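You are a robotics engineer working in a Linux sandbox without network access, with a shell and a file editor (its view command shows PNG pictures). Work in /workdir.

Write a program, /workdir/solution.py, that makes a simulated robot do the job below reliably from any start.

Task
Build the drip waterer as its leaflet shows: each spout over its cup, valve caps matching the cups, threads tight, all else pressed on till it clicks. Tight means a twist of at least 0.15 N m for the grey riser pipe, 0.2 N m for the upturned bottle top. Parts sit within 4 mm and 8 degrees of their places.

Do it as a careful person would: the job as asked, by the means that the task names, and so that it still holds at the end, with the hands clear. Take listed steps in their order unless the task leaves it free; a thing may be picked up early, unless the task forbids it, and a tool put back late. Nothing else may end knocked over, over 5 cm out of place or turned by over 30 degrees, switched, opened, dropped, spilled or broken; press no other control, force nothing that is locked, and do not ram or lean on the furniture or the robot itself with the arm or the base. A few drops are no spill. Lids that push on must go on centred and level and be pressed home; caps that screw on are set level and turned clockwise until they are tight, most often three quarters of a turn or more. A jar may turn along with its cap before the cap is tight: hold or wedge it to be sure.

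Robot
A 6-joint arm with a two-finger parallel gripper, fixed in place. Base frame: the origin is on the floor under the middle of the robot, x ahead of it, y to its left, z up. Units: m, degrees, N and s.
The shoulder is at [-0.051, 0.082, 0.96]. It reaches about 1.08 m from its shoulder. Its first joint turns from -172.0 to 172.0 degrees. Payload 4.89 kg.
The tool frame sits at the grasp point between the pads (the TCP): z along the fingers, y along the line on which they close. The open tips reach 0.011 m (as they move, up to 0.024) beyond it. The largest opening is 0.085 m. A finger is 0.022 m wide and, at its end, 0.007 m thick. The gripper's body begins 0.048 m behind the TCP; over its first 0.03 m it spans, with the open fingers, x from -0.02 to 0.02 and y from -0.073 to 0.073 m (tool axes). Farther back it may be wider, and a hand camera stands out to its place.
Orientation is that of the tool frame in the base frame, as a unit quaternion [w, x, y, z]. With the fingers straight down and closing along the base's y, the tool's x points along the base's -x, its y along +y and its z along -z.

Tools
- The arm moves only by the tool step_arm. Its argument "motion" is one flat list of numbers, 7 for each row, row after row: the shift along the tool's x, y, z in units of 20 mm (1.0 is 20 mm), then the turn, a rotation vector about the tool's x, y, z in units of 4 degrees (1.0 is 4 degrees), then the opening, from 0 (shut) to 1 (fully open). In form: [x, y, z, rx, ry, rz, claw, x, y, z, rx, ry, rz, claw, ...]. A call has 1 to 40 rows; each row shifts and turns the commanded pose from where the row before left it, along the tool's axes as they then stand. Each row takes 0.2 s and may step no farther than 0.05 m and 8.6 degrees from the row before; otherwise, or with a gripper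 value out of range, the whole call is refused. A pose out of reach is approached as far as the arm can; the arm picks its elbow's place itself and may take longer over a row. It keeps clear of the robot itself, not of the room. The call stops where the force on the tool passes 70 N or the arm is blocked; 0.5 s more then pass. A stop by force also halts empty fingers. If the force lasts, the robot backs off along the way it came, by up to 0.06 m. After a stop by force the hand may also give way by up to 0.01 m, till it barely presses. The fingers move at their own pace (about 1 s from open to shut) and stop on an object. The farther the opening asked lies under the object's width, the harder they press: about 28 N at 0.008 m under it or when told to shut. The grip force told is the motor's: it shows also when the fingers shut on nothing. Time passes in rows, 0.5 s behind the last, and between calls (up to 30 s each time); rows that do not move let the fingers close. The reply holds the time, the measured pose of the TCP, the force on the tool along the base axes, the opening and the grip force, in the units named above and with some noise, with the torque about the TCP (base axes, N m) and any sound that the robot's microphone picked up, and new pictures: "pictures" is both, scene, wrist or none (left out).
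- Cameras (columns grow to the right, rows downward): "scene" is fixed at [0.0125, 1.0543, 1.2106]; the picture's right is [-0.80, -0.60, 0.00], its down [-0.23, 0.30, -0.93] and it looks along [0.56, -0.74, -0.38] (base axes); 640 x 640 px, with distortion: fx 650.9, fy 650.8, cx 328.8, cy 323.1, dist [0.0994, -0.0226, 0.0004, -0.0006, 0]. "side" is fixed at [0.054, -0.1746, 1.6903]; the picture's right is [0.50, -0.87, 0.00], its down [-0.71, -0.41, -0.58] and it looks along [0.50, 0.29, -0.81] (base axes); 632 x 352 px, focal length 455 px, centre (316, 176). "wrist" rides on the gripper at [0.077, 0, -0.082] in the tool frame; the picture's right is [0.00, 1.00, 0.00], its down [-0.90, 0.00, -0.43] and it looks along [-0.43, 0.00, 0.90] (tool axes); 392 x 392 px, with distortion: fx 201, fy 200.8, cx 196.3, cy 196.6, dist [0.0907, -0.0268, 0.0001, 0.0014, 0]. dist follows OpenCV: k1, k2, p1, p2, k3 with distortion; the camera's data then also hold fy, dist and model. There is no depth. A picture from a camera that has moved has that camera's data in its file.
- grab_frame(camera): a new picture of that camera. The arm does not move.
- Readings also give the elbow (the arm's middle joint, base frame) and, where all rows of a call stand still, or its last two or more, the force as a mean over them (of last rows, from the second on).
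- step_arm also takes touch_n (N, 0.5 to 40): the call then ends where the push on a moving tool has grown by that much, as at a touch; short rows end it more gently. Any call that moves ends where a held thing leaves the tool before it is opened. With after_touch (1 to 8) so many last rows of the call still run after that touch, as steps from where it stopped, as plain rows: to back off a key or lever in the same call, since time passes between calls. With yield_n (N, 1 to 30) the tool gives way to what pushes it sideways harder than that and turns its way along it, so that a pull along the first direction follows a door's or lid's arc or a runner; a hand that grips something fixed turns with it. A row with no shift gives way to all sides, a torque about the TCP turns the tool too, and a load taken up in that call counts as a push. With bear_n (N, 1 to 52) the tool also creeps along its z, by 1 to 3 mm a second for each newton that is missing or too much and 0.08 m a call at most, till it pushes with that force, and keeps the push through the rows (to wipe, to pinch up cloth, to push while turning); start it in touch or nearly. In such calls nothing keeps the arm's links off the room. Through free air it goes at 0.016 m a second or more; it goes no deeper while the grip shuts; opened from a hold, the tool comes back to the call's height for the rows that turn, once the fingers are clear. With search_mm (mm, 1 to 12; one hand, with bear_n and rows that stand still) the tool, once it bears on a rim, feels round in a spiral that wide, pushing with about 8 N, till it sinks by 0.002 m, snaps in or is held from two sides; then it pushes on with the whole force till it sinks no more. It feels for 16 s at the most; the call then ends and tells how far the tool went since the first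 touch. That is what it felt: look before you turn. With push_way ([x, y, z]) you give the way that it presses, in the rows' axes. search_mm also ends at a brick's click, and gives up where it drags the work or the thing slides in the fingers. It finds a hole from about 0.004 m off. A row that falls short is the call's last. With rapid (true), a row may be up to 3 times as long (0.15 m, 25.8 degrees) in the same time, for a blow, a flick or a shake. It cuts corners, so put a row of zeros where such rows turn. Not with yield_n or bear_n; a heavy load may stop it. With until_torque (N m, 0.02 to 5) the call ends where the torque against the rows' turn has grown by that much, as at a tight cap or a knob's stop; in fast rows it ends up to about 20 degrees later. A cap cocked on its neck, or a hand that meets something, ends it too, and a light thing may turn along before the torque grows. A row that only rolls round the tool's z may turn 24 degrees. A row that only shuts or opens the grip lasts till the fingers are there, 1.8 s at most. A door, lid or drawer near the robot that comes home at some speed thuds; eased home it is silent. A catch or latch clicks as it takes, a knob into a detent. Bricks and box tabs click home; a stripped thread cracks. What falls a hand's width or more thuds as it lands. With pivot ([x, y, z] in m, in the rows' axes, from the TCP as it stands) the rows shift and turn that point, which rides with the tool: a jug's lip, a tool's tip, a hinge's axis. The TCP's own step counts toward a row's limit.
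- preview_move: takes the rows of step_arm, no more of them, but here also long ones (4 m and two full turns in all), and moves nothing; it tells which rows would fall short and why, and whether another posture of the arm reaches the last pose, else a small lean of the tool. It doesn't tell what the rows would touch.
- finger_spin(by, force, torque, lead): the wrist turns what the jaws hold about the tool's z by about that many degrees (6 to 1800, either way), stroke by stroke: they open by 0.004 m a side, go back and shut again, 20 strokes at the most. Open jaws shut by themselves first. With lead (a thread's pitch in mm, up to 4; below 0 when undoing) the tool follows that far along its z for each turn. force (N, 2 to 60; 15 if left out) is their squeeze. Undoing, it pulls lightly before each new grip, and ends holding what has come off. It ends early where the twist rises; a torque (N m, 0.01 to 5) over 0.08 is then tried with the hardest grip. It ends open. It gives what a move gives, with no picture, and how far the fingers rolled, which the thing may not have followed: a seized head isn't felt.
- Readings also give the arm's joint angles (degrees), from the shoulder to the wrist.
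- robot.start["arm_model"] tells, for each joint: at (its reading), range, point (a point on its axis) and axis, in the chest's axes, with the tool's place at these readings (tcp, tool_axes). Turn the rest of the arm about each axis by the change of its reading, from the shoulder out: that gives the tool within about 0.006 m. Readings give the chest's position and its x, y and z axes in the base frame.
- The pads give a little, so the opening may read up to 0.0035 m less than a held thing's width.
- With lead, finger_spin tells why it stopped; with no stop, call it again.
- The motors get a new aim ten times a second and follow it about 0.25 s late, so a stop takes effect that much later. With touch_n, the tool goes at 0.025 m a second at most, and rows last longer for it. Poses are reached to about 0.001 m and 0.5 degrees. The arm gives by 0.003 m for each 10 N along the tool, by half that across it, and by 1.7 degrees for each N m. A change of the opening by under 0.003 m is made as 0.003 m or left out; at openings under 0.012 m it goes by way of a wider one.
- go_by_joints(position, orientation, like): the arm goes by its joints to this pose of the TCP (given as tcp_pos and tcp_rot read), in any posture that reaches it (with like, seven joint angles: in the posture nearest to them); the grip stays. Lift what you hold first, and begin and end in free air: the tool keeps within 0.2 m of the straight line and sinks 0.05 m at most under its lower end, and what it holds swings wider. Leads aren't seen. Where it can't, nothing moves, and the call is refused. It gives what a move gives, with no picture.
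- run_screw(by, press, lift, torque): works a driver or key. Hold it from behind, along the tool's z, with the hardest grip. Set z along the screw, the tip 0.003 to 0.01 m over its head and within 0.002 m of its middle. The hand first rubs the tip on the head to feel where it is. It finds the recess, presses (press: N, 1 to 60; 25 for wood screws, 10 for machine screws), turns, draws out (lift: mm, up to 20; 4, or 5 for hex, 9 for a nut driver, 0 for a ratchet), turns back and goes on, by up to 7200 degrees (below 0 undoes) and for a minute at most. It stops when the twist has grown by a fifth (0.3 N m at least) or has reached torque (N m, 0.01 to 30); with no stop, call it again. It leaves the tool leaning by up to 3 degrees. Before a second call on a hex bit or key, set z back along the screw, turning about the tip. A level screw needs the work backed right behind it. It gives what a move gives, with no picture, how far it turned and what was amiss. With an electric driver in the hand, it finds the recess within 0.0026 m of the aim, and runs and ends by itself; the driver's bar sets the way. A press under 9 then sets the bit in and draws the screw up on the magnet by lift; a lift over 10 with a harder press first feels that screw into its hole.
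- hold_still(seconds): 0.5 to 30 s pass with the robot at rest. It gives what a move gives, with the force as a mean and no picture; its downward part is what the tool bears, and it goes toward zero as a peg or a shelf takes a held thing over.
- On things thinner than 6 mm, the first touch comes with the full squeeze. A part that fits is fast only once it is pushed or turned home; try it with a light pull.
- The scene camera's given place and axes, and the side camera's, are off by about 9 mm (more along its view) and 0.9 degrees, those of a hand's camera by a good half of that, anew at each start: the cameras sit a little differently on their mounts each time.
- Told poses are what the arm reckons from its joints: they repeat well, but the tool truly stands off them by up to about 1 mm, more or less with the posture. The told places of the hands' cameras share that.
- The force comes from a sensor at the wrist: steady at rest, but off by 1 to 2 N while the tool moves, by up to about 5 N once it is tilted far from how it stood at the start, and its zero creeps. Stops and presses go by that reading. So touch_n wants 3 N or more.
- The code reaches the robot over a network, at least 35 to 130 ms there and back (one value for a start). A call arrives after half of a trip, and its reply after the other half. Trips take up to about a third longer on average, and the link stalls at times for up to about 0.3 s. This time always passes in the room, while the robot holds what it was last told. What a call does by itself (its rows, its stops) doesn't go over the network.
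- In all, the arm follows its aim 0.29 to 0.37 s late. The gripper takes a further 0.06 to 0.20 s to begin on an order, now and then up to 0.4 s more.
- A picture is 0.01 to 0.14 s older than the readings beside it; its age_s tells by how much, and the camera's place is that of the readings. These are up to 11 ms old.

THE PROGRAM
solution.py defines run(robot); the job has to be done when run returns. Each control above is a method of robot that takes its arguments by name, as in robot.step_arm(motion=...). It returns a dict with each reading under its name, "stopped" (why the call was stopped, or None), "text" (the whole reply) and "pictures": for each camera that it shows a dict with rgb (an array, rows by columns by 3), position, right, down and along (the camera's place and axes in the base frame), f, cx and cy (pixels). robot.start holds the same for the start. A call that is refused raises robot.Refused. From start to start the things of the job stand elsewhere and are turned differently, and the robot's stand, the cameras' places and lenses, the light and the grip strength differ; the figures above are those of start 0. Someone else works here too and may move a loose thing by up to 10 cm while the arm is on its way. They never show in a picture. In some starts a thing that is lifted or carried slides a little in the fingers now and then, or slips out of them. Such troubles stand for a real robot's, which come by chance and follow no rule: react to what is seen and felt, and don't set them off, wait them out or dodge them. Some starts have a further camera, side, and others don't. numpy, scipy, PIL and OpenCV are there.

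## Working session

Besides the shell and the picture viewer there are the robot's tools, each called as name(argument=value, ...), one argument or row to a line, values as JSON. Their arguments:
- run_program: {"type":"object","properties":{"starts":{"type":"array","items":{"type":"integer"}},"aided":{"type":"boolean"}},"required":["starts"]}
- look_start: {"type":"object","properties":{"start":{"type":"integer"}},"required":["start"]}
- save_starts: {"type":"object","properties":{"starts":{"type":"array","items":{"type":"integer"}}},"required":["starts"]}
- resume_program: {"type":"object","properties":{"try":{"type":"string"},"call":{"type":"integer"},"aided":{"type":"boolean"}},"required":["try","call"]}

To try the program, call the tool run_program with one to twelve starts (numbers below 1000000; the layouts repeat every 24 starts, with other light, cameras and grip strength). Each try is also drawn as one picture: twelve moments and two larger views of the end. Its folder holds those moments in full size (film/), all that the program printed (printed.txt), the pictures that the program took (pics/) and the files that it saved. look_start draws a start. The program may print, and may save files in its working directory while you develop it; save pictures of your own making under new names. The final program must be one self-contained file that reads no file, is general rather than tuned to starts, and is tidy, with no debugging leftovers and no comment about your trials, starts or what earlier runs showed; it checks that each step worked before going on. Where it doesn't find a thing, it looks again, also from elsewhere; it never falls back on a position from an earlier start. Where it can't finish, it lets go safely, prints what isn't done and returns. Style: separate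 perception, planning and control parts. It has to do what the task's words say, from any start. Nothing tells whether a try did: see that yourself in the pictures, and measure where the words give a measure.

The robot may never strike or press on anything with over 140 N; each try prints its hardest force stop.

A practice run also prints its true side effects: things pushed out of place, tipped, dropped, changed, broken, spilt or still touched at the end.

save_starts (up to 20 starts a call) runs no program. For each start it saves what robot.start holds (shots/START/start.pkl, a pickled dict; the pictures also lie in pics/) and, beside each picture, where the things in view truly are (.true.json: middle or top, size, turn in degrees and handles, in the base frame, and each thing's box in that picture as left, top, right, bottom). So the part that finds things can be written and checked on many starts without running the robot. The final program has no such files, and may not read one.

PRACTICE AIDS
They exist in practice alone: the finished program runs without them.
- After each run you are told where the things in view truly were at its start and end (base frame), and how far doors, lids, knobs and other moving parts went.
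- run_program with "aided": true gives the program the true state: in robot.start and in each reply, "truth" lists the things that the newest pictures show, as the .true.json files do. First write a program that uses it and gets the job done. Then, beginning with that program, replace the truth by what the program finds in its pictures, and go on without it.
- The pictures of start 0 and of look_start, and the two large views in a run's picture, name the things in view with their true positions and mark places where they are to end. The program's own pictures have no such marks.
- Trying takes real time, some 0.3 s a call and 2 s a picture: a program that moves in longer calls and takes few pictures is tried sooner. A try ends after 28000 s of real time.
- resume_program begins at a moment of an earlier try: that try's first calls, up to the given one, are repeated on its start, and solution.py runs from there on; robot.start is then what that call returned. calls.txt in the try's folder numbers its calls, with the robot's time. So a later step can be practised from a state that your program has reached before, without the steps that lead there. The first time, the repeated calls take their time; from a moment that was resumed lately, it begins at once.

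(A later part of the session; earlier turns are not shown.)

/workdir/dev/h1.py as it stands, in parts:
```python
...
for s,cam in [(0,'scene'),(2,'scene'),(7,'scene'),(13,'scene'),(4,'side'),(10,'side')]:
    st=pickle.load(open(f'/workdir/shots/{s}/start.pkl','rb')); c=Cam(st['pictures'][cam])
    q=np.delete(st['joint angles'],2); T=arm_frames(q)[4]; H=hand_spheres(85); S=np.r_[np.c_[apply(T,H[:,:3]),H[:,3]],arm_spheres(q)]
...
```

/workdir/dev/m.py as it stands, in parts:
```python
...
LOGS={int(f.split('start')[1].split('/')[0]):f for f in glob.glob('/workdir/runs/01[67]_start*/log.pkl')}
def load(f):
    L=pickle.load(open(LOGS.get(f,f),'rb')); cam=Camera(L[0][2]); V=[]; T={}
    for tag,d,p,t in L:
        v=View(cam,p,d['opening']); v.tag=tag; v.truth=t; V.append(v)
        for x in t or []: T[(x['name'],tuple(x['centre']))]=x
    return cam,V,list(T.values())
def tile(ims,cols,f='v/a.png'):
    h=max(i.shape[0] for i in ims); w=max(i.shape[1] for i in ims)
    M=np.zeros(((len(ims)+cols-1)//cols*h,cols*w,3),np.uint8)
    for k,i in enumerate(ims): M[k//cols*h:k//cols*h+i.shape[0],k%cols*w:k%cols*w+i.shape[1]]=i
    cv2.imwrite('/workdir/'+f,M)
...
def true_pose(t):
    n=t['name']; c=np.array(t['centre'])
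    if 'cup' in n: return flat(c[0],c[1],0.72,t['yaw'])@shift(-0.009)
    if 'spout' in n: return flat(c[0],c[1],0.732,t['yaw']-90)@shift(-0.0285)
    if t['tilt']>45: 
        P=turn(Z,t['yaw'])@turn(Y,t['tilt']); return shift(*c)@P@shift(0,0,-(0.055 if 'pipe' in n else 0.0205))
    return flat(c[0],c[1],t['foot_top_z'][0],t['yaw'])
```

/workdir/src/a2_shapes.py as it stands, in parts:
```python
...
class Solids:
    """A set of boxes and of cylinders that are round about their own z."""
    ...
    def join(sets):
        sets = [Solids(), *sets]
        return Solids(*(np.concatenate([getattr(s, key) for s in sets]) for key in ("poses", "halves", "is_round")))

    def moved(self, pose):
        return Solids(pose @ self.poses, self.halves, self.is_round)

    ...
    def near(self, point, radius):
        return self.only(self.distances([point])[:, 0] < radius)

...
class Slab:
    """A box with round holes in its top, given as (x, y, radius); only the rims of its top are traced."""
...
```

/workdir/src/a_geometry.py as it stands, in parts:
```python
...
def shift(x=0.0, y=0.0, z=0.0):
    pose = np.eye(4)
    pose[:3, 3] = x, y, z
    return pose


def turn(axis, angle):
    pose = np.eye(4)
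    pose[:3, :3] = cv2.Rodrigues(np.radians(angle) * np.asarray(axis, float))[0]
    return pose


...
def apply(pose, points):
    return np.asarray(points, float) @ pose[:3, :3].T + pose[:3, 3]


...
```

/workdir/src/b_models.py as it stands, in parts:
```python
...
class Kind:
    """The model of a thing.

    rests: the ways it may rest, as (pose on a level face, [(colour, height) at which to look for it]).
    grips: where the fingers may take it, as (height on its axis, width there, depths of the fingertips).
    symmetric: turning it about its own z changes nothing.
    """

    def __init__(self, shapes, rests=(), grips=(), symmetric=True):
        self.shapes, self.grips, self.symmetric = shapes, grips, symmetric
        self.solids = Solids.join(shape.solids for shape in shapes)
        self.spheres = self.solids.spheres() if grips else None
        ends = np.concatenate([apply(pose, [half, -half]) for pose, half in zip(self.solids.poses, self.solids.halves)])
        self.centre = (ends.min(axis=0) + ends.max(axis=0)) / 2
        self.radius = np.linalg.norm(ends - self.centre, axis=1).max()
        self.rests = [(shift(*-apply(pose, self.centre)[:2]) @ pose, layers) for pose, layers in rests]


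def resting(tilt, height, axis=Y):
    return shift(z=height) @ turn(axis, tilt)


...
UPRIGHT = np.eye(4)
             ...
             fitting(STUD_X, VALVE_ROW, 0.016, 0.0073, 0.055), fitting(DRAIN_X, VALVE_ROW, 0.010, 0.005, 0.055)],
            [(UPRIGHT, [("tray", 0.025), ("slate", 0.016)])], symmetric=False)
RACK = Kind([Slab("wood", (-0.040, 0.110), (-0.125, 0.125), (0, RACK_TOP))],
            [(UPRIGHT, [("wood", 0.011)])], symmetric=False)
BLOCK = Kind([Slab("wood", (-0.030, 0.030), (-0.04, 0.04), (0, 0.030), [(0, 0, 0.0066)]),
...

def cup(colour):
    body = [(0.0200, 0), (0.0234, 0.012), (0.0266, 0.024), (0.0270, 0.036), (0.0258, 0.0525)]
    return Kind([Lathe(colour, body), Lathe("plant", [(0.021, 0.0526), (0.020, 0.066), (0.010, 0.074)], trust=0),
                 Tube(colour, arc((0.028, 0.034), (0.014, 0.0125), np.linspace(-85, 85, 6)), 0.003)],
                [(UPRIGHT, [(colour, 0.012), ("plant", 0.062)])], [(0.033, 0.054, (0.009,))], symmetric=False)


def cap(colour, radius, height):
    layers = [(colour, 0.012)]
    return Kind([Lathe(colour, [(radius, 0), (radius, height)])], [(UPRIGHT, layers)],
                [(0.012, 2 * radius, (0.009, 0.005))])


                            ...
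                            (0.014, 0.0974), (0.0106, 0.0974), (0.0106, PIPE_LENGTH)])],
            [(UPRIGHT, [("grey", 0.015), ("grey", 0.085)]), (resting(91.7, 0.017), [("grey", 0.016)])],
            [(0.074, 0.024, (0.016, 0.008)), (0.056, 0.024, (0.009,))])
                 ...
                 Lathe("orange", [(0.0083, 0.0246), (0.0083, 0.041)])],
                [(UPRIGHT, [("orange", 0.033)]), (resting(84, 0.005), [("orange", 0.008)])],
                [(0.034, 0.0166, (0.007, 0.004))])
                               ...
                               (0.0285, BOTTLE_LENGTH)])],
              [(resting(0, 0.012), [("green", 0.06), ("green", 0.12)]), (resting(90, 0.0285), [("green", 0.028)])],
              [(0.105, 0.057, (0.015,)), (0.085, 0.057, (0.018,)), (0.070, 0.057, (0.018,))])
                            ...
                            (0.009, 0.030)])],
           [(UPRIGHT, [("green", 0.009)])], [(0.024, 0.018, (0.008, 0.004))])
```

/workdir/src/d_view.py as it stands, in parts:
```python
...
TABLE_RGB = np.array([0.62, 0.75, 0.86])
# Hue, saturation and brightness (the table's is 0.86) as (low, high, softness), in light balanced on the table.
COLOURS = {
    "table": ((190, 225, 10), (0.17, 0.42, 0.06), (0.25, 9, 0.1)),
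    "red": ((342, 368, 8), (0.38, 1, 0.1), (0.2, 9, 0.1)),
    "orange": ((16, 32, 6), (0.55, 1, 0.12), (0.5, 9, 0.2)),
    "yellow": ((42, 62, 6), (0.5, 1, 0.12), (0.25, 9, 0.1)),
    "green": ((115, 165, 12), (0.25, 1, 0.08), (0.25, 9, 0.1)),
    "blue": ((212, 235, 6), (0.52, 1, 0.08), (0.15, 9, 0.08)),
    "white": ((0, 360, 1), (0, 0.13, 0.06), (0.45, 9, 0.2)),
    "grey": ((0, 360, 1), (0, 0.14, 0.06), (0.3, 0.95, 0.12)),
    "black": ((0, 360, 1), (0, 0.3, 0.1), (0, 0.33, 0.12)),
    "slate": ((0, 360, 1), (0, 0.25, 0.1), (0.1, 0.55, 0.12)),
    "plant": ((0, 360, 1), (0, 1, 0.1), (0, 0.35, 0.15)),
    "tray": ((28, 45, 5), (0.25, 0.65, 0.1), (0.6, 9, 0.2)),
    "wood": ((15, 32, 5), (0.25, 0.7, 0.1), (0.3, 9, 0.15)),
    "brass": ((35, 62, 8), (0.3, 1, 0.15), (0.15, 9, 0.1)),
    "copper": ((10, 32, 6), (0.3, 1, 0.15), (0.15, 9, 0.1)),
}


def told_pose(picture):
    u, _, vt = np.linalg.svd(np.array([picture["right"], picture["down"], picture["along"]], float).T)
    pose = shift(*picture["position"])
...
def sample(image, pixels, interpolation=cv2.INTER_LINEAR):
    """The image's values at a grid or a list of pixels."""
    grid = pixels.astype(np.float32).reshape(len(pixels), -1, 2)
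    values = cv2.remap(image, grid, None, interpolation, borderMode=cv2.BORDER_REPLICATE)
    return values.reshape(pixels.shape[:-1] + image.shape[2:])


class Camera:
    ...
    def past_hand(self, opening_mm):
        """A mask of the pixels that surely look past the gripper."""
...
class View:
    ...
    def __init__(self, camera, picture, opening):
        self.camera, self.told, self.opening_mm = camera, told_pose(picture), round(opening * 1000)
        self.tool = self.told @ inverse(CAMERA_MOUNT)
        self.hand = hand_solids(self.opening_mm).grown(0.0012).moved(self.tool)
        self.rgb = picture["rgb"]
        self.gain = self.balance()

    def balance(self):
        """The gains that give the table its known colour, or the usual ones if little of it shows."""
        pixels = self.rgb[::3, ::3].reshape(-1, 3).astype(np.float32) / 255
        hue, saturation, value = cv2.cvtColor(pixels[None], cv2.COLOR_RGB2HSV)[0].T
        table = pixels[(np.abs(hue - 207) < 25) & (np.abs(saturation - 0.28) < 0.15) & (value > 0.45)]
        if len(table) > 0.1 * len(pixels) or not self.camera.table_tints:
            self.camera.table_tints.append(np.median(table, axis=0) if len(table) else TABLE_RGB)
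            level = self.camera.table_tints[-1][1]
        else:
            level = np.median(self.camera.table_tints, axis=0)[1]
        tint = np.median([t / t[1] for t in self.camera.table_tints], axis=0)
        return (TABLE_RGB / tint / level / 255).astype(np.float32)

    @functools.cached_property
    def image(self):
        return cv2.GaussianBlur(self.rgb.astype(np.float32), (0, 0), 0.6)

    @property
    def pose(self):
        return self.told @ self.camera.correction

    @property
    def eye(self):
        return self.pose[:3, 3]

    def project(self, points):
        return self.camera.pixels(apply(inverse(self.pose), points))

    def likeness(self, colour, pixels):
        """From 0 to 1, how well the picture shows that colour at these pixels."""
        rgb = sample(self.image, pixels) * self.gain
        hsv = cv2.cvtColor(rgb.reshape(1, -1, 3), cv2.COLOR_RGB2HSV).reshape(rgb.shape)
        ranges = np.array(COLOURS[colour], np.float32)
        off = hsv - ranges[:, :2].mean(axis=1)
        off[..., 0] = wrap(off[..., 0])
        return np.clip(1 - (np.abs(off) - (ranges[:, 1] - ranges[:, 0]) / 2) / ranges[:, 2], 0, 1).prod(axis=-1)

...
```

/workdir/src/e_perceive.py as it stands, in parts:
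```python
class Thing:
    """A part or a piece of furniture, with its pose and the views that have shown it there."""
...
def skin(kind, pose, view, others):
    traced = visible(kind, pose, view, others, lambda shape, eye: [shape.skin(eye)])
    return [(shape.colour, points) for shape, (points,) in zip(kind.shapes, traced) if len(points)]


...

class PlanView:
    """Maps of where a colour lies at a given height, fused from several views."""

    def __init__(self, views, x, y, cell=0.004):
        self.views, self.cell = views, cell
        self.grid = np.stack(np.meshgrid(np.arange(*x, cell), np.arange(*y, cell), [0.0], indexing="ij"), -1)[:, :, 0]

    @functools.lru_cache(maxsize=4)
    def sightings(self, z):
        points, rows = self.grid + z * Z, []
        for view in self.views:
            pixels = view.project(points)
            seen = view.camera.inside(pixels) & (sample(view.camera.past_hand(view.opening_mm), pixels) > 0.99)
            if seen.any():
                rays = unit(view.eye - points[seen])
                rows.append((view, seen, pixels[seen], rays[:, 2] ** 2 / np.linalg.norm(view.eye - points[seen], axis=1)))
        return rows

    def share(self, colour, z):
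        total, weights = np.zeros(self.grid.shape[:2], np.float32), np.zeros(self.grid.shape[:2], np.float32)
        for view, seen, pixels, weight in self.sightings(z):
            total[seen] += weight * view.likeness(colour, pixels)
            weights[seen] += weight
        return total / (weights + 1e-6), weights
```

```bash
cd /workdir; cat dev/m.py dev/p1.py; cat solution.py; ls runs shots
```

```text
import sys,pickle,glob,time; sys.path.insert(0,'/workdir'); sys.path.insert(0,'/workdir/dev')
SRC=sorted(glob.glob('/workdir/src/*.py'),key=lambda f:f.replace('a2_','az_').replace('/a_','/aa_'))
exec(compile(''.join(open(f).read() for f in SRC),'all','exec'))
np.set_printoptions(precision=4,suppress=True,linewidth=200)
LOGS={int(f.split('start')[1].split('/')[0]):f for f in glob.glob('/workdir/runs/01[67]_start*/log.pkl')}
def load(f):
    L=pickle.load(open(LOGS.get(f,f),'rb')); cam=Camera(L[0][2]); V=[]; T={}
    for tag,d,p,t in L:
        v=View(cam,p,d['opening']); v.tag=tag; v.truth=t; V.append(v)
        for x in t or []: T[(x['name'],tuple(x['centre']))]=x
    return cam,V,list(T.values())
def tile(ims,cols,f='v/a.png'):
    h=max(i.shape[0] for i in ims); w=max(i.shape[1] for i in ims)
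    M=np.zeros(((len(ims)+cols-1)//cols*h,cols*w,3),np.uint8)
    for k,i in enumerate(ims): M[k//cols*h:k//cols*h+i.shape[0],k%cols*w:k%cols*w+i.shape[1]]=i
    cv2.imwrite('/workdir/'+f,M)
def draw(v,P,scale=3,crop=None,at=None):
    im=cv2.resize(v.rgb[...,::-1],None,fx=scale,fy=scale,interpolation=cv2.INTER_CUBIC)
    uv=v.project(P) if len(P) else np.zeros((0,2))
    for u in (uv+0.5)*scale-0.5:
        if abs(u).max()<5000: cv2.circle(im,(int(round(u[0])),int(round(u[1]))),1,(255,0,255),-1)
    if crop:
        m=(((np.median(uv,0) if at is None else v.project(np.array([at]))[0])+.5)*scale).astype(int); im=cv2.copyMakeBorder(im,crop,crop,crop,crop,0); m=np.clip(m,0,int(392*scale)); im=im[m[1]:m[1]+2*crop,m[0]:m[0]+2*crop]
    return im
def true_pose(t):
    n=t['name']; c=np.array(t['centre'])
    if 'cup' in n: return flat(c[0],c[1],0.72,t['yaw'])@shift(-0.009)
    if 'spout' in n: return flat(c[0],c[1],0.732,t['yaw']-90)@shift(-0.0285)
    if t['tilt']>45: 
        P=turn(Z,t['yaw'])@turn(Y,t['tilt']); return shift(*c)@P@shift(0,0,-(0.055 if 'pipe' in n else 0.0205))
    return flat(c[0],c[1],t['foot_top_z'][0],t['yaw'])
exec(open('/workdir/dev/m.py').read())
cal={}
for s in sorted(LOGS):
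    cam,V,T=load(s); t0=time.time()
    b=true_pose([t for t in T if 'base' in t['name']][0])
    U=[v for v in V if v.tag=='cal' or np.linalg.norm(v.eye[:2]-b[:2,3])<0.25]
    P=fit(BASE,b,U,Solids(),LEVEL,(8,6,4,3,2,1.5,1.5),calibrate=True)
    c=cam.correction; cal[s]=(c,P)
    print(s,len(U),(P[:3,3]-b[:3,3])*1000,round(heading(P[:3,0])-heading(b[:3,0]),2),c[:3,3]*1000,rotation_vector(c),np.round(agreement(BASE,P,U,Solids()),2),np.round(np.median(cam.table_tints,0),2),round(time.time()-t0,1))
pickle.dump(cal,open('/workdir/dev/cal.pkl','wb'))
import pickle
exec(''.join(open('/workdir/src/'+f).read() for f in ['a_geometry.py','a2_shapes.py','c_arm.py','g_control.py']))
def told_pose(p):
    T=np.eye(4); u,_,vt=np.linalg.svd(np.array([p['right'],p['down'],p['along']],float).T); T[:3,:3]=u@vt; T[:3,3]=p['position']; return T
def swing(a,b):
    qa,qb=joints_for(a),joints_for(b)
    n=int(max(abs(qb-qa).max()/3,gap(a,b)[0]/0.02))+2
    return [arm_frames(qa+(qb-qa)*i/n)[4] for i in range(1,n+1)]
def thin(a,path):
    out=[];last=a
    for p,nx in zip(path,path[1:]+[None]):
        if nx is None or gap(last,nx)[0]>0.045 or gap(last,nx)[1]>8: out.append(p); last=p
    return out
def aim_at(t,d,yaw,pitch):
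    R=turn(Z,yaw)@FLIP@turn(Y,pitch); s=np.array([-np.sin(0.12),0,np.cos(0.12)])
    return shift(*(t-R[:3,:3]@(CAMERA_MOUNT[:3,3]+d*s)))@R
def run(robot):
    a=Arm(robot); log=[]
    def shot(tag):
        r=robot.grab_frame(camera='wrist'); log.append((tag,dict(a.reading,pictures=None),r['pictures']['wrist'],r.get('truth')))
    def go(T,tag):
        if joints_for(T) is None: print('no ik',tag); return
        ok=a.follow(thin(a.aim,swing(a.aim,T)))
        if not ok or 'leant' in a.reading['text']: print(tag,a.reading['text'][-200:])
        shot(tag)
    b=[t for t in robot.start['truth'] if 'base' in t['name']][0]; bx,by=b['centre'][:2]
    a.follow([shift(0,0,(1.08-a.aim[2,3])*k/4)@a.aim for k in range(1,5)])
    for az in (-30,0,30,60):
        go(shift(0.06,0,0)@turn(Z,az)@shift(0.46,0,1.08)@FLIP@turn(Y,5),'ring')
    for y in (0.5,0.25,0,-0.22,-0.44):
        p=np.array([bx+0.0,by+y,1.06])
        yaw=0
        while joints_for(flat(*p,yaw)@FLIP@turn(Y,8)) is None: p[:2]*=0.98
        go(flat(*p,yaw)@FLIP@turn(Y,8),'row')
    for yaw,pitch,dy in ((-110,0,-0.03),(-55,-20,0),(0,-25,0),(0,15,0),(55,-20,0),(110,0,0.0)):
        go(aim_at(np.array([bx-0.03,by+dy,0.745]),0.31,yaw,pitch),'cal')
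    pickle.dump(log,open('log.pkl','wb'))
runs:
002_start1
004_start0
005_start24
005_start25
005_start26
005_start27
005_start28
005_start29
005_start30
005_start31
006_start0
007_start0
008_start0
009_start0
010_start0
011_start0
012_start0
013_start0
014_start0
015_start0
016_start50
016_start51
017_start53
017_start56
017_start57
017_start58
017_start63
017_start64
017_start65
017_start66
017_start67
017_start68
017_start69
017_start71

shots:
0
1
10
11
12
13
14
15
16
17
18
19
2
20
21
22
23
3
4
5
6
7
8
9
```

View /workdir/start0/pics/000_scene.png

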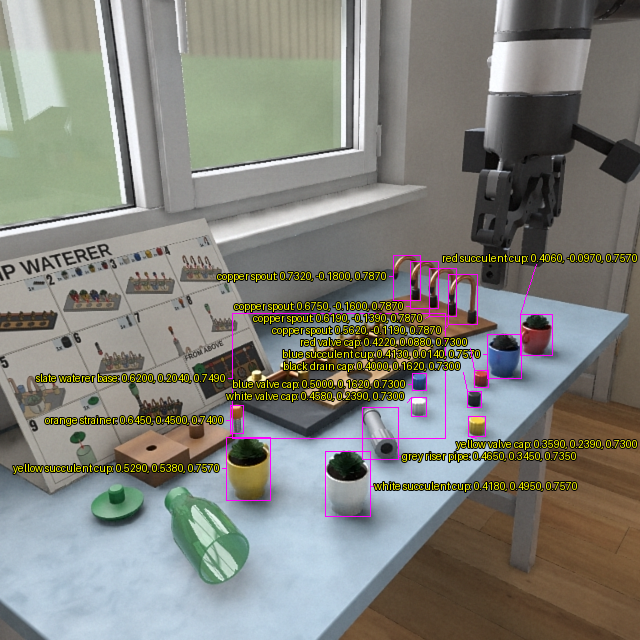

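```bash
cd /workdir; cat > dev/q1.py <<'E'
exec(open('/workdir/dev/m.py').read())
s=int(sys.argv[1])
cam,V,T=load(s)
tile([v.rgb[...,::-1] for v in V[:12]],4)
for t in T: print(t)
E
python dev/q1.py 56; ls shots/0 shots/0/pics
```

```text
{'name': 'slate waterer base', 'centre': [0.705, 0.25, 0.749], 'size': [0.4, 0.16, 0.058], 'yaw': -90.0, 'tilt': 0, 'foot_top_z': [0.72, 0.778]}
{'name': 'red succulent cup', 'centre': [0.531, 0.177, 0.757], 'size': [0.072, 0.054, 0.074], 'yaw': 41.0, 'tilt': 0, 'foot_top_z': [0.72, 0.794]}
{'name': 'orange strainer', 'centre': [0.547, 0.447, 0.74], 'size': [0.017, 0.017, 0.041], 'yaw': 20.0, 'tilt': 0, 'foot_top_z': [0.72, 0.761]}
{'name': 'blue succulent cup', 'centre': [0.502, -0.07, 0.757], 'size': [0.072, 0.054, 0.074], 'yaw': -89.0, 'tilt': 0, 'foot_top_z': [0.72, 0.794]}
{'name': 'white succulent cup', 'centre': [0.487, 0.529, 0.757], 'size': [0.072, 0.054, 0.074], 'yaw': 171.0, 'tilt': 0, 'foot_top_z': [0.72, 0.794]}
{'name': 'yellow succulent cup', 'centre': [0.673, 0.656, 0.757], 'size': [0.072, 0.054, 0.074], 'yaw': 130.0, 'tilt': 0, 'foot_top_z': [0.72, 0.794]}
{'name': 'blue valve cap', 'centre': [0.505, 0.392, 0.73], 'size': [0.023, 0.023, 0.021], 'yaw': 131.0, 'tilt': 0, 'foot_top_z': [0.72, 0.741]}
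{'name': 'yellow valve cap', 'centre': [0.516, 0.046, 0.73], 'size': [0.023, 0.023, 0.021], 'yaw': 9.0, 'tilt': 0, 'foot_top_z': [0.72, 0.741]}
{'name': 'copper spout', 'centre': [0.806, -0.1, 0.787], 'size': [0.018, 0.075, 0.111], 'yaw': 175.0, 'tilt': 1, 'foot_top_z': [0.731, 0.844]}
{'name': 'copper spout', 'centre': [0.746, -0.095, 0.787], 'size': [0.018, 0.075, 0.111], 'yaw': 175.0, 'tilt': 1, 'foot_top_z': [0.731, 0.844]}
{'name': 'copper spout', 'centre': [0.866, -0.105, 0.787], 'size': [0.018, 0.075, 0.111], 'yaw': 175.0, 'tilt': 1, 'foot_top_z': [0.731, 0.844]}
{'name': 'white valve cap', 'centre': [0.577, 0.25, 0.73], 'size': [0.023, 0.023, 0.021], 'yaw': 84.0, 'tilt': 0, 'foot_top_z': [0.72, 0.741]}
{'name': 'copper spout', 'centre': [0.925, -0.111, 0.787], 'size': [0.018, 0.075, 0.111], 'yaw': 175.0, 'tilt': 1, 'foot_top_z': [0.731, 0.844]}
{'name': 'black drain cap', 'centre': [0.589, 0.44, 0.73], 'size': [0.02, 0.02, 0.02], 'yaw': 104.0, 'tilt': 0, 'foot_top_z': [0.72, 0.74]}
{'name': 'grey riser pipe', 'centre': [0.589, 0.552, 0.735], 'size': [0.032, 0.032, 0.11], 'yaw': -88.0, 'tilt': 93, 'foot_top_z': [0.716, 0.753]}
{'name': 'red valve cap', 'centre': [0.903, 0.224, 0.73], 'size': [0.023, 0.023, 0.021], 'yaw': 46.0, 'tilt': 0, 'foot_top_z': [0.72, 0.741]}
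shots/0:
pics
start.pkl

shots/0/pics:
000_scene.json
000_scene.png
000_scene.true.json
000_side.json
000_side.png
000_side.true.json
000_wrist.json
000_wrist.png
000_wrist.true.json
```

View /workdir/v/a.png

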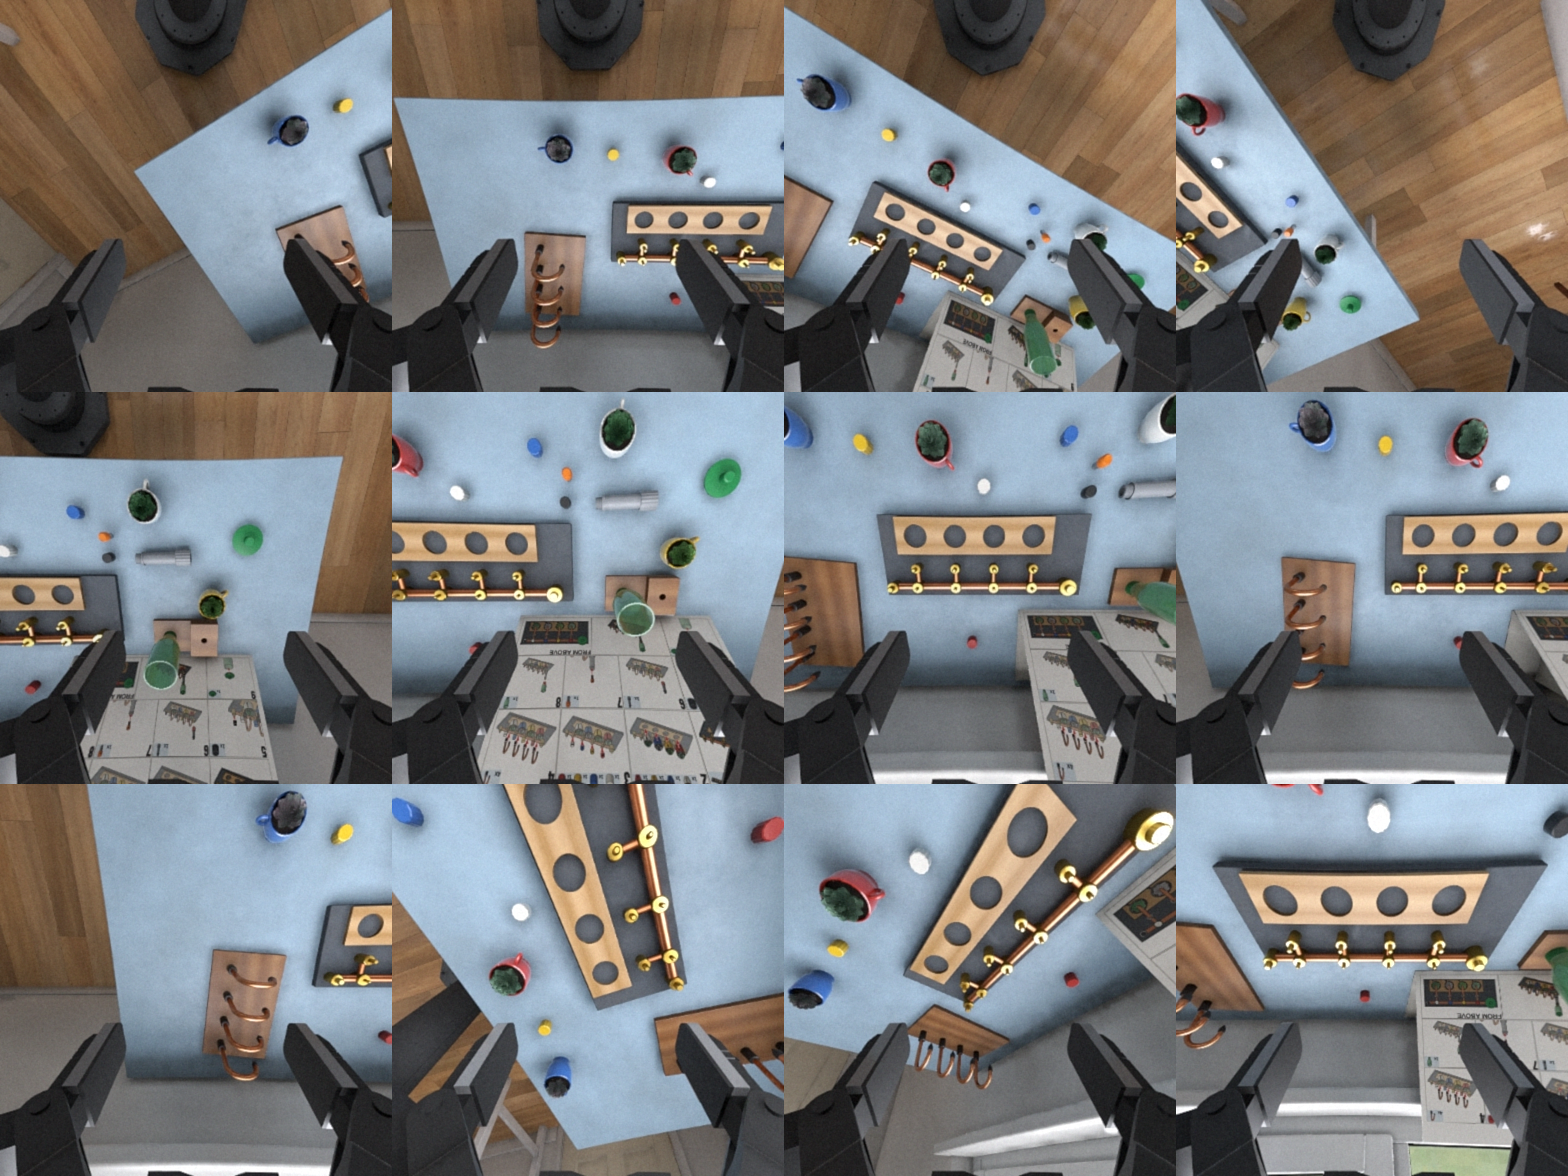

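```bash
cd /workdir; python - <<'E'
import re
s=open('src/d_view.py').read()
old=s[s.index('        self.rgb = picture["rgb"]'):s.index('    @functools.cached_property')]
new='''        self.rgb = picture["rgb"]
        self.gains = self.balance()

    def balance(self):
        """A coarse map of the gains that give the table its known colour, in light and in shade."""
        small = self.rgb[2::4, 2::4].astype(np.float32) / 255
        hue, saturation, value = cv2.split(cv2.cvtColor(small, cv2.COLOR_RGB2HSV))
        table = (np.abs(hue - 207) < 22) & (np.abs(saturation - 0.28) < 0.14) & (value > 0.3)
        if table.mean() > 0.1:
            self.camera.table_tints.append(np.median(small[table], axis=0))
        tints = np.array(self.camera.table_tints or [TABLE_RGB])
        table = cv2.erode(table.astype(np.float32), np.ones((3, 3)))
        light = tints[-1, 1]
        for spread in (16, 5):
            lit, share = (cv2.GaussianBlur(image, (0, 0), spread) for image in (table * small[..., 1], table))
            light = (lit + 0.03 * light) / (share + 0.03)
        return (TABLE_RGB / np.median(tints / tints[:, 1:2], axis=0) / light[..., None] / 255).astype(np.float32)

'''
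s=s.replace(old,new).replace('rgb = sample(self.image, pixels) * self.gain','rgb = sample(self.image, pixels) * sample(self.gains, pixels / 4 - 0.5)')
open('src/d_view.py','w').write(s)
E
cat > dev/q2.py <<'E'
exec(open('/workdir/dev/m.py').read())
cal=pickle.load(open('dev/cal.pkl','rb'))
def kind_of(n):
    c=n.split()[0]
    if 'cup' in n: return cup(c)
    if 'valve' in n: return cap(c,0.0113,0.021)
    if 'drain' in n: return cap(c,0.010,0.020)
    return {'copper':SPOUT,'grey':PIPE,'orange':STRAINER,'slate':BASE}.get(c)
S={}
for s in sorted(LOGS):
    if s==68: continue
    cam,V,T=load(s); cam.correction=cal[s][0]
    th=[Thing(t['name'],kind_of(t['name']),true_pose(t)) for t in T]
    for t in th:
        if t.kind is BASE: t.pose=cal[s][1]
        oth=Solids.join(o.solids for o in th if o is not t)
        U=[v for v in V if np.linalg.norm(v.eye-t.centre)<0.5]
        if not U: continue
        if t.kind is not BASE: t.pose=fit(t.kind,t.pose,U,oth,SLIDING)
        for v in U:
            for c,p in skin(t.kind,t.pose,v,oth):
                px=v.project(apply(t.pose,p)); rgb=sample(v.image,px)*sample(v.gains,px/4-0.5)
                S.setdefault((c,t.name.split()[-1]),[]).append(cv2.cvtColor(rgb[None],cv2.COLOR_RGB2HSV)[0])
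for k in sorted(S):
    a=np.concatenate(S[k]); 
    if k[0]=='red': a[:,0]=(a[:,0]+180)%360+180
    q=np.percentile(a,[3,15,50,85,97],axis=0); print(k,len(a),'H',q[:,0].round(),'S',q[:,1].round(2),'V',q[:,2].round(2))
E
time python dev/q2.py
```

```text
('black', 'cap') 1816 H [ 12. 153. 208. 212. 229.] S [0.03 0.08 0.16 0.29 0.34] V [0.18 0.25 0.32 0.48 0.64]
('black', 'spout') 4754 H [  6.  14.  21.  27. 334.] S [0.06 0.15 0.34 0.5  0.62] V [0.12 0.17 0.27 0.39 0.49]
('blue', 'cap') 1698 H [214. 216. 217. 218. 220.] S [0.35 0.48 0.61 0.69 0.7 ] V [0.37 0.52 0.8  0.87 0.93]
('blue', 'cup') 1633 H [212. 217. 218. 221. 264.] S [0.1  0.35 0.55 0.62 0.66] V [0.12 0.27 0.6  0.81 0.93]
('brass', 'base') 33457 H [ 27.  37.  47.  65. 147.] S [0.06 0.16 0.44 0.67 0.8 ] V [0.2  0.33 0.69 0.94 1.09]
('copper', 'base') 2086 H [21. 23. 25. 28. 35.] S [0.29 0.37 0.52 0.62 0.7 ] V [0.46 0.53 0.63 0.74 0.96]
('copper', 'spout') 5575 H [16. 19. 21. 23. 26.] S [0.29 0.41 0.55 0.68 0.79] V [0.33 0.39 0.46 0.68 0.84]
('grey', 'pipe') 5211 H [ 14.  59. 209. 211. 213.] S [0.02 0.04 0.16 0.2  0.25] V [0.32 0.48 0.65 0.78 0.86]
('grey', 'strainer') 482 H [ 13. 151. 208. 212. 251.] S [0.03 0.11 0.21 0.28 0.38] V [0.4  0.46 0.57 0.78 0.86]
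('orange', 'strainer') 979 H [ 17.  22.  27.  33. 209.] S [0.08 0.27 0.56 0.71 0.76] V [0.51 0.61 0.79 0.91 1.  ]
('plant', 'cup') 9588 H [ 19.  97. 141. 212. 243.] S [0.07 0.11 0.29 0.48 0.58] V [0.11 0.16 0.25 0.39 0.55]
('red', 'cap') 1524 H [271. 348. 359. 363. 364.] S [0.14 0.3  0.53 0.68 0.75] V [0.32 0.46 0.8  0.92 1.07]
('red', 'cup') 2230 H [333. 348. 356. 364. 407.] S [0.14 0.27 0.44 0.56 0.66] V [0.12 0.28 0.58 0.77 0.87]
('slate', 'base') 3634 H [ 16.  28. 210. 214. 339.] S [0.01 0.05 0.18 0.22 0.56] V [0.23 0.3  0.4  0.48 0.65]
('tray', 'base') 5669 H [28. 32. 36. 38. 44.] S [0.2  0.26 0.34 0.42 0.5 ] V [0.78 0.83 0.88 0.96 1.14]
('white', 'cap') 1784 H [ 24.  46. 203. 207. 212.] S [0.05 0.07 0.11 0.16 0.24] V [0.5  0.66 0.99 1.07 1.35]
('white', 'cup') 1681 H [ 22.  79. 203. 206. 211.] S [0.04 0.09 0.14 0.19 0.27] V [0.12 0.41 0.74 0.93 1.02]
('yellow', 'cap') 1848 H [43. 45. 52. 59. 81.] S [0.15 0.41 0.6  0.71 0.75] V [0.38 0.56 0.88 0.95 1.  ]
('yellow', 'cup') 1035 H [40. 45. 52. 60. 80.] S [0.15 0.27 0.44 0.62 0.77] V [0.12 0.29 0.59 0.8  0.93]
real	0m7.921s
user	0m7.826s
sys	0m0.119s
```

```bash
cd /workdir; python - <<'E'
s=open('src/d_view.py').read()
old=s[s.index('COLOURS = {'):s.index('def told_pose')]
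new='''COLOURS = {
    "table": ((192, 220, 8), (0.20, 0.40, 0.06), (0.3, 9, 0.15)),
    "red": ((344, 367, 8), (0.38, 1, 0.15), (0.2, 9, 0.1)),
    "orange": ((17, 32, 6), (0.55, 1, 0.2), (0.65, 9, 0.2)),
    "yellow": ((44, 66, 6), (0.42, 1, 0.18), (0.25, 9, 0.1)),
    "green": ((120, 172, 15), (0.25, 1, 0.08), (0.33, 9, 0.12)),
    "blue": ((213, 232, 5), (0.50, 1, 0.12), (0.2, 9, 0.1)),
    "white": ((0, 360, 1), (0, 0.15, 0.06), (0.65, 9, 0.25)),
    "grey": ((0, 360, 1), (0, 0.18, 0.06), (0.35, 0.8, 0.15)),
    "paper": ((0, 360, 1), (0, 0.15, 0.06), (0.3, 9, 0.15)),
    "black": ((0, 360, 1), (0, 0.5, 0.15), (0, 0.36, 0.16)),
    "slate": ((0, 360, 1), (0, 0.24, 0.08), (0.2, 0.52, 0.12)),
    "plant": ((0, 360, 1), (0, 1, 0.1), (0, 0.38, 0.18)),
    "tray": ((29, 44, 5), (0.22, 0.55, 0.1), (0.7, 9, 0.2)),
    "wood": ((14, 30, 5), (0.22, 0.7, 0.1), (0.3, 9, 0.15)),
    "brass": ((35, 65, 8), (0.25, 1, 0.15), (0.2, 9, 0.1)),
    "copper": ((14, 30, 6), (0.3, 1, 0.15), (0.3, 9, 0.1)),
}


'''
s=s.replace(old,new)
open('src/d_view.py','w').write(s)
s=open('src/e_perceive.py').read()
s=s[:s.index('class PlanView')]+'''class PlanView:
    """Maps of where a colour lies at a given height, fused from several views."""

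    def __init__(self, views, low, high, cell):
        self.views, self.cell, self.sighted, self.shares = views, cell, {}, {}
        axes = (np.arange(a, b, cell) for a, b in zip(low, high))
        self.grid = np.stack(np.meshgrid(*axes, [0.0], indexing="ij"), axis=-1)[:, :, 0]

    def sightings(self, z):
        """For each view the cells that it shows, their pixels and their weights."""
        if z not in self.sighted:
            points, rows = self.grid + z * Z, []
            for view in self.views:
                pixels = view.project(points).astype(np.float32)
                seen = view.camera.inside(pixels) & (sample(view.camera.past_hand(view.opening_mm), pixels) > 0.99)
                if seen.any():
                    distance = np.linalg.norm(view.eye - points[seen], axis=1)
                    rows.append((view, seen, pixels[seen], (view.eye[2] - z) ** 2 / distance ** 4))
            self.sighted = {z: rows}
        return self.sighted[z]

    def share(self, colour, z):
        if (colour, z) not in self.shares:
            total, weights = np.zeros((2, *self.grid.shape[:2]), np.float32)
            for view, seen, pixels, weight in self.sightings(z):
                total[seen] += weight * view.likeness(colour, pixels)
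                weights[seen] += weight
            self.shares[colour, z] = total / (weights + 1e-6)
        return self.shares[colour, z]

    def matches(self, kind, pose, layers, level):
        """A map of how well the model, so turned and on a face at that level, fits the colours."""
        reach = np.ceil((kind.radius + 0.015) / self.cell)
        steps = np.arange(-reach, reach + 1) * self.cell
        window = np.stack(np.meshgrid(steps, steps, [0.0], indexing="ij"), axis=-1).reshape(-1, 3)
        score = 1.0
        for colour, height in layers:
            solids = Solids.join(shape.solids for shape in kind.shapes if shape.colour == colour).moved(pose)
            distance = solids.near(height * Z, 2 * kind.radius).distance(window + height * Z).reshape(len(steps), -1)
            inside, around = distance < 0.001, (distance > 0.006) & (distance < 0.015)
            kernel = inside / inside.sum() - 0.8 * around / around.sum()
            response = cv2.filter2D(self.share(colour, level + height), -1, kernel, borderType=cv2.BORDER_CONSTANT)
            score = score * np.maximum(response, 0) ** (1 / len(layers))
        return score

    def candidates(self, kind, rests, level, count):
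        """The poses that fit the colours best, the best first."""
        found = []
        for rest, layers, yaw_step in rests:
            poses = [turn(Z, yaw) @ rest for yaw in np.arange(0, 360, yaw_step)]
            scores = np.array([self.matches(kind, pose, layers, level) for pose in poses])
            best = scores.max(axis=0)
            peaks = (best == cv2.dilate(best, np.ones((9, 9)))) & (best > 0.08)
            for i, j in np.argwhere(peaks)[np.argsort(-best[peaks])[:count]]:
                k = scores[:, i, j].argmax()
                for pose in [poses[k], poses[k - len(poses) // 2]][:len(poses)]:
                    found.append((best[i, j], shift(*self.grid[i, j] + level * Z) @ pose))
        return sorted(found, key=lambda row: -row[0])
'''
open('src/e_perceive.py','w').write(s)
s=open('src/d_view.py').read()
s=s.replace('''    grid = pixels.astype(np.float32).reshape(len(pixels), -1, 2)
    values = cv2.remap(image, grid, None, interpolation, borderMode=cv2.BORDER_REPLICATE)
    return values.reshape(pixels.shape[:-1] + image.shape[2:])''','''    count = pixels.size // 2
    grid = np.resize(pixels.astype(np.float32), (count // 256 + 1, 256, 2))
    values = cv2.remap(image, grid, None, interpolation, borderMode=cv2.BORDER_REPLICATE)
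    return values.reshape(-1, *image.shape[2:])[:count].reshape(pixels.shape[:-1] + image.shape[2:])''')
open('src/d_view.py','w').write(s)
E
cat > dev/q3.py <<'E'
exec(open('/workdir/dev/m.py').read())
s=int(sys.argv[1]); cam,V,T=load(s)
U=[v for v in V if v.tag!='cal']
t0=time.time()
P=PlanView(U,(0.2,-0.5),(1.1,1.05),0.004)
ims=[]
for c,h in [('table',0),('paper',0),('tray',.025),('wood',.011),('green',.02),('plant',.06),('white',.012),('grey',.016),('black',.012),('yellow',.012),('orange',.033),('blue',.012)]:
    m=P.share(c,0.72+h); im=cv2.cvtColor((m*255).astype(np.uint8),8); cv2.putText(im,c,(3,14),0,.5,(0,255,255)); ims.append(im)
print(time.time()-t0)
tile(ims,4)
E
python dev/q3.py 56
```

```text
1.0769624710083008
```

View /workdir/v/a.png

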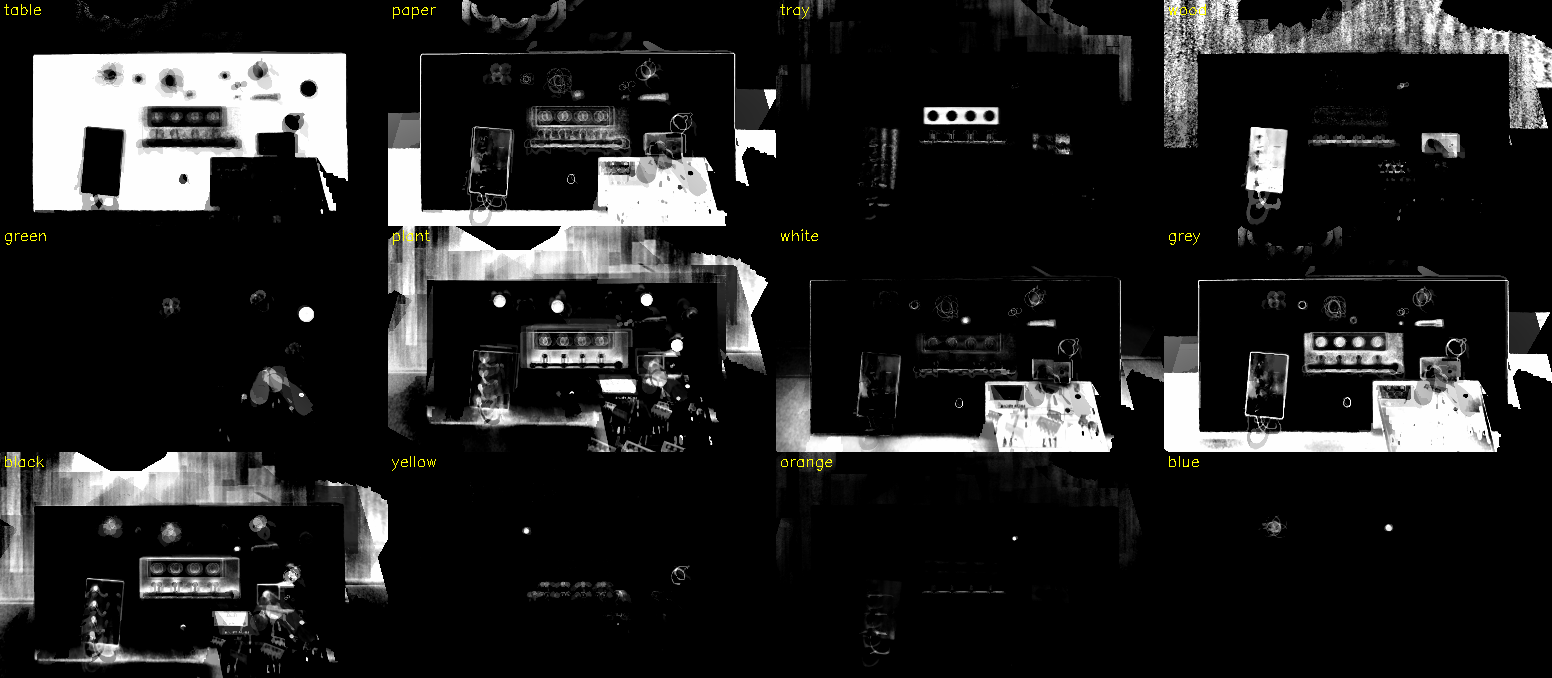

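```bash
cd /workdir; python - <<'E'
import pickle,numpy as np
for s in range(0,24):
    d=pickle.load(open(f'shots/{s}/start.pkl','rb')); print(s,d['tcp_pos'],d['tcp_rot'],end=' | ' if s%3<2 else '\n')
print(d.keys())
s=open('src/b_models.py').read()
s=s.replace('''    rests: the ways it may rest, as (pose on a level face, [(colour, height) at which to look for it]).
''','''    rests: the ways it may rest, as (pose on a level face, [(colour, height) to look for], step of yaws to try).
''').replace("@ pose, layers) for pose, layers in rests]","@ pose, *search) for pose, *search in rests]")
s=s.replace('[(UPRIGHT, [("tray", 0.025), ("slate", 0.016)])]','[(UPRIGHT, [("tray", 0.025), ("slate", 0.016)], 4)]')
s=s.replace('[(UPRIGHT, [("wood", 0.011)])]','[(UPRIGHT, [("wood", 0.011)], 6)]')
s=s.replace('[(UPRIGHT, [(colour, 0.012), ("plant", 0.062)])]','[(UPRIGHT, [(colour, 0.02), ("plant", 0.062)], 360)]')
s=s.replace('[(UPRIGHT, layers)]','[(UPRIGHT, layers, 360)]')
s=s.replace('[(UPRIGHT, [("grey", 0.015), ("grey", 0.085)]), (resting(91.7, 0.017), [("grey", 0.016)])]','[(UPRIGHT, [("grey", 0.015), ("grey", 0.085)], 360), (resting(92.7, 0.0175), [("grey", 0.016)], 10)]')
s=s.replace('[(UPRIGHT, [("orange", 0.033)]), (resting(84, 0.005), [("orange", 0.008)])]','[(UPRIGHT, [("orange", 0.033)], 360), (resting(84, 0.005), [("orange", 0.008)], 15)]')
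s=s.replace('[(resting(0, 0.012), [("green", 0.06), ("green", 0.12)]), (resting(90, 0.0285), [("green", 0.028)])]','[(resting(0, 0.012), [("green", 0.06), ("green", 0.12)], 360),\n               (resting(90, 0.0285), [("green", 0.028)], 10)]')
s=s.replace('[(UPRIGHT, [("green", 0.009)])]','[(UPRIGHT, [("green", 0.009)], 360)]')
s=s.replace('''

def cup(colour):''','''LEAFLET = Kind([Slab("paper", (0, 0.297), (-0.21, 0.21), (-0.004, 0))],
               [(resting(-60, 0.002), [("paper", 0.008)], 6)], symmetric=False)


def cup(colour):''',1)
open('src/b_models.py','w').write(s)
E
cat > dev/q4.py <<'E'
exec(open('/workdir/dev/m.py').read())
for s in sorted(LOGS):
    cam,V,T=load(s)
    U=[v for v in V if v.tag=='ring']
    t0=time.time()
    P=PlanView(U,(-0.1,-0.9),(1.2,1.2),0.012)
    zs=np.arange(0.5,0.93,0.01); c=[]
    for z in zs:
        m=P.share('table',z); n=sum(seen.astype(int) for _,seen,_,_ in P.sightings(z))>1
        c.append((m*(1-m))[n].sum()/(m[n].sum()+1))
    z=zs[np.argmin(c)]
    m=(P.share('table',z)>0.5).astype(np.uint8)
    n,lab,st,_=cv2.connectedComponentsWithStats(m); k=1+st[1:,4].argmax()
    p=P.grid[lab==k][:,:2]
    print(s,round(z,3),np.round(np.array(c)[::3],3),p.min(0),p.max(0),round(time.time()-t0,1))
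E
python dev/q4.py
```

```text
0 [0.2385, 0.4702, 1.0506] [0.001, -0.001, 1.0, -0.001] | 1 [0.5547, 0.0733, 1.0304] [0.0, 0.0, 1.0, 0.0] | 2 [0.3131, 0.3889, 1.0576] [0.0, 0.0, 1.0, 0.0]
3 [0.2803, 0.3657, 1.0226] [-0.002, 0.001, 1.0, 0.001] | 4 [0.5561, 0.0566, 0.9751] [0.0, 0.0, 1.0, 0.0] | 5 [0.4138, -0.1263, 1.0732] [0.0, 0.0, 1.0, 0.0]
6 [0.3576, 0.3784, 1.0247] [0.0, 0.0, 1.0, 0.0] | 7 [0.2445, 0.3658, 1.0367] [-0.001, 0.0, 1.0, 0.0] | 8 [0.4521, 0.1993, 1.0504] [0.0, 0.0, 1.0, 0.0]
9 [0.5968, -0.1117, 1.0495] [0.0, 0.0, 1.0, 0.0] | 10 [0.595, 0.1831, 1.0218] [0.0, 0.0, 1.0, 0.0] | 11 [0.2836, 0.3985, 1.063] [0.0, 0.0, 1.0, 0.0]
12 [0.5265, -0.1529, 0.9882] [0.0, 0.0, 1.0, 0.0] | 13 [0.3949, 0.2188, 1.0084] [0.001, -0.003, 1.0, 0.0] | 14 [0.5433, 0.137, 1.0083] [0.0, 0.0, 1.0, 0.0]
15 [0.5418, 0.1434, 0.9656] [0.0, 0.0, 1.0, 0.001] | 16 [0.3561, 0.3203, 0.9723] [0.0, 0.0, 1.0, 0.0] | 17 [0.5367, -0.1064, 0.9771] [0.0, 0.0, 1.0, 0.0]
18 [0.4894, 0.3258, 1.0249] [0.0, 0.0, 1.0, 0.001] | 19 [0.3182, 0.298, 1.032] [-0.001, 0.001, 1.0, 0.003] | 20 [0.5027, 0.271, 0.9894] [0.001, 0.001, 1.0, 0.001]
21 [0.5221, -0.0201, 0.9736] [0.0, 0.001, 1.0, 0.0] | 22 [0.4912, 0.2567, 1.0631] [0.0, 0.0, 1.0, 0.0] | 23 [0.3881, 0.3589, 1.0485] [0.0, 0.0, 1.0, 0.0]
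dict_keys(['stopped', 'text', 'time_s', 'tcp_pos', 'tcp_rot', 'ft_force', 'torque', 'opening', 'finger_force', 'joint angles', 'elbow', 'chest position', 'chest axes', 'pictures', 'arm_model'])
50 0.74 [0.185 0.176 0.163 0.15  0.132 0.115 0.091 0.062 0.049 0.067 0.099 0.138 0.16  0.18  0.199] [ 0.356 -0.312] [0.968 0.9  ] 0.4
51 0.74 [0.161 0.152 0.143 0.133 0.119 0.102 0.082 0.056 0.039 0.062 0.095 0.123 0.15  0.185 0.216] [ 0.224 -0.408] [0.812 0.792] 0.3
53 0.92 [0.726 0.7   0.686 0.676 0.628 0.626 0.584 0.555 0.451 0.471 0.447 0.544 0.517 0.459 0.428] [0.44  0.144] [0.452 0.168] 0.3
56 0.75 [0.166 0.156 0.143 0.129 0.112 0.098 0.075 0.047 0.038 0.061 0.09  0.12  0.137 0.147 0.17 ] [ 0.404 -0.348] [1.004 0.84 ] 0.4
57 0.76 [0.645 0.629 0.585 0.584 0.578 0.569 0.465 0.456 0.368 0.34  0.476 0.477 0.409 0.423 0.418] [ 0.452 -0.228] [ 0.464 -0.168] 0.4
58 0.76 [0.198 0.188 0.176 0.161 0.149 0.131 0.105 0.078 0.044 0.053 0.089 0.124 0.168 0.19  0.212] [ 0.308 -0.348] [0.884 0.816] 0.4
63 0.74 [0.203 0.185 0.178 0.157 0.141 0.122 0.095 0.064 0.031 0.067 0.095 0.132 0.157 0.173 0.189] [ 0.368 -0.264] [0.956 0.936] 0.4
64 0.73 [0.172 0.16  0.147 0.135 0.118 0.101 0.077 0.047 0.037 0.07  0.099 0.127 0.149 0.164 0.178] [ 0.272 -0.372] [0.86  0.852] 0.3
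65 0.73 [0.18  0.167 0.157 0.143 0.125 0.109 0.084 0.054 0.035 0.059 0.093 0.125 0.151 0.178 0.192] [ 0.272 -0.312] [0.872 0.912] 0.3
66 0.74 [0.153 0.141 0.129 0.119 0.105 0.087 0.064 0.04  0.024 0.047 0.079 0.104 0.126 0.149 0.167] [ 0.272 -0.216] [0.848 0.984] 0.3
67 0.72 [0.157 0.143 0.129 0.119 0.104 0.083 0.054 0.038 0.042 0.068 0.098 0.122 0.15  0.172 0.19 ] [ 0.224 -0.228] [0.836 1.02 ] 0.4
68 0.76 [0.173 0.165 0.155 0.145 0.134 0.12  0.1   0.073 0.043 0.033 0.07  0.104 0.13  0.149 0.171] [ 0.224 -0.216] [0.788 0.96 ] 0.3
69 0.72 [0.174 0.163 0.154 0.138 0.128 0.104 0.086 0.053 0.042 0.061 0.095 0.133 0.161 0.173 0.189] [ 0.272 -0.276] [0.884 0.972] 0.4
71 0.76 [0.695 0.678 0.661 0.632 0.607 0.591 0.553 0.497 0.486 0.43  0.552 0.543 0.529 0.525 0.509] [0.68 0.42] [0.716 0.432] 0.3
```

```bash
cd /workdir; cat > dev/q5.py <<'E'
exec(open('/workdir/dev/m.py').read())
ims=[]
for s in (53,57,71,68):
    cam,V,T=load(s); print(s,np.round(cam.table_tints[:6],2).tolist())
    for k in (1,6):
        v=V[k]; g=cv2.resize(v.gains,(392,392)); px=np.stack(np.meshgrid(np.arange(392.),np.arange(392.)),-1)
        ims+=[v.rgb[...,::-1],cv2.cvtColor((v.likeness('table',px)*255).astype(np.uint8),8)]
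tile([cv2.resize(i,(260,260)) for i in ims],4)
E
python dev/q5.py
```

```text
53 []
57 []
71 []
68 [[0.6000000238418579, 0.6700000166893005, 0.7200000286102295], [0.5799999833106995, 0.6499999761581421, 0.699999988079071], [0.6700000166893005, 0.75, 0.800000011920929], [0.7099999785423279, 0.7900000214576721, 0.8399999737739563], [0.699999988079071, 0.7900000214576721, 0.8399999737739563], [0.699999988079071, 0.7799999713897705, 0.8299999833106995]]
```

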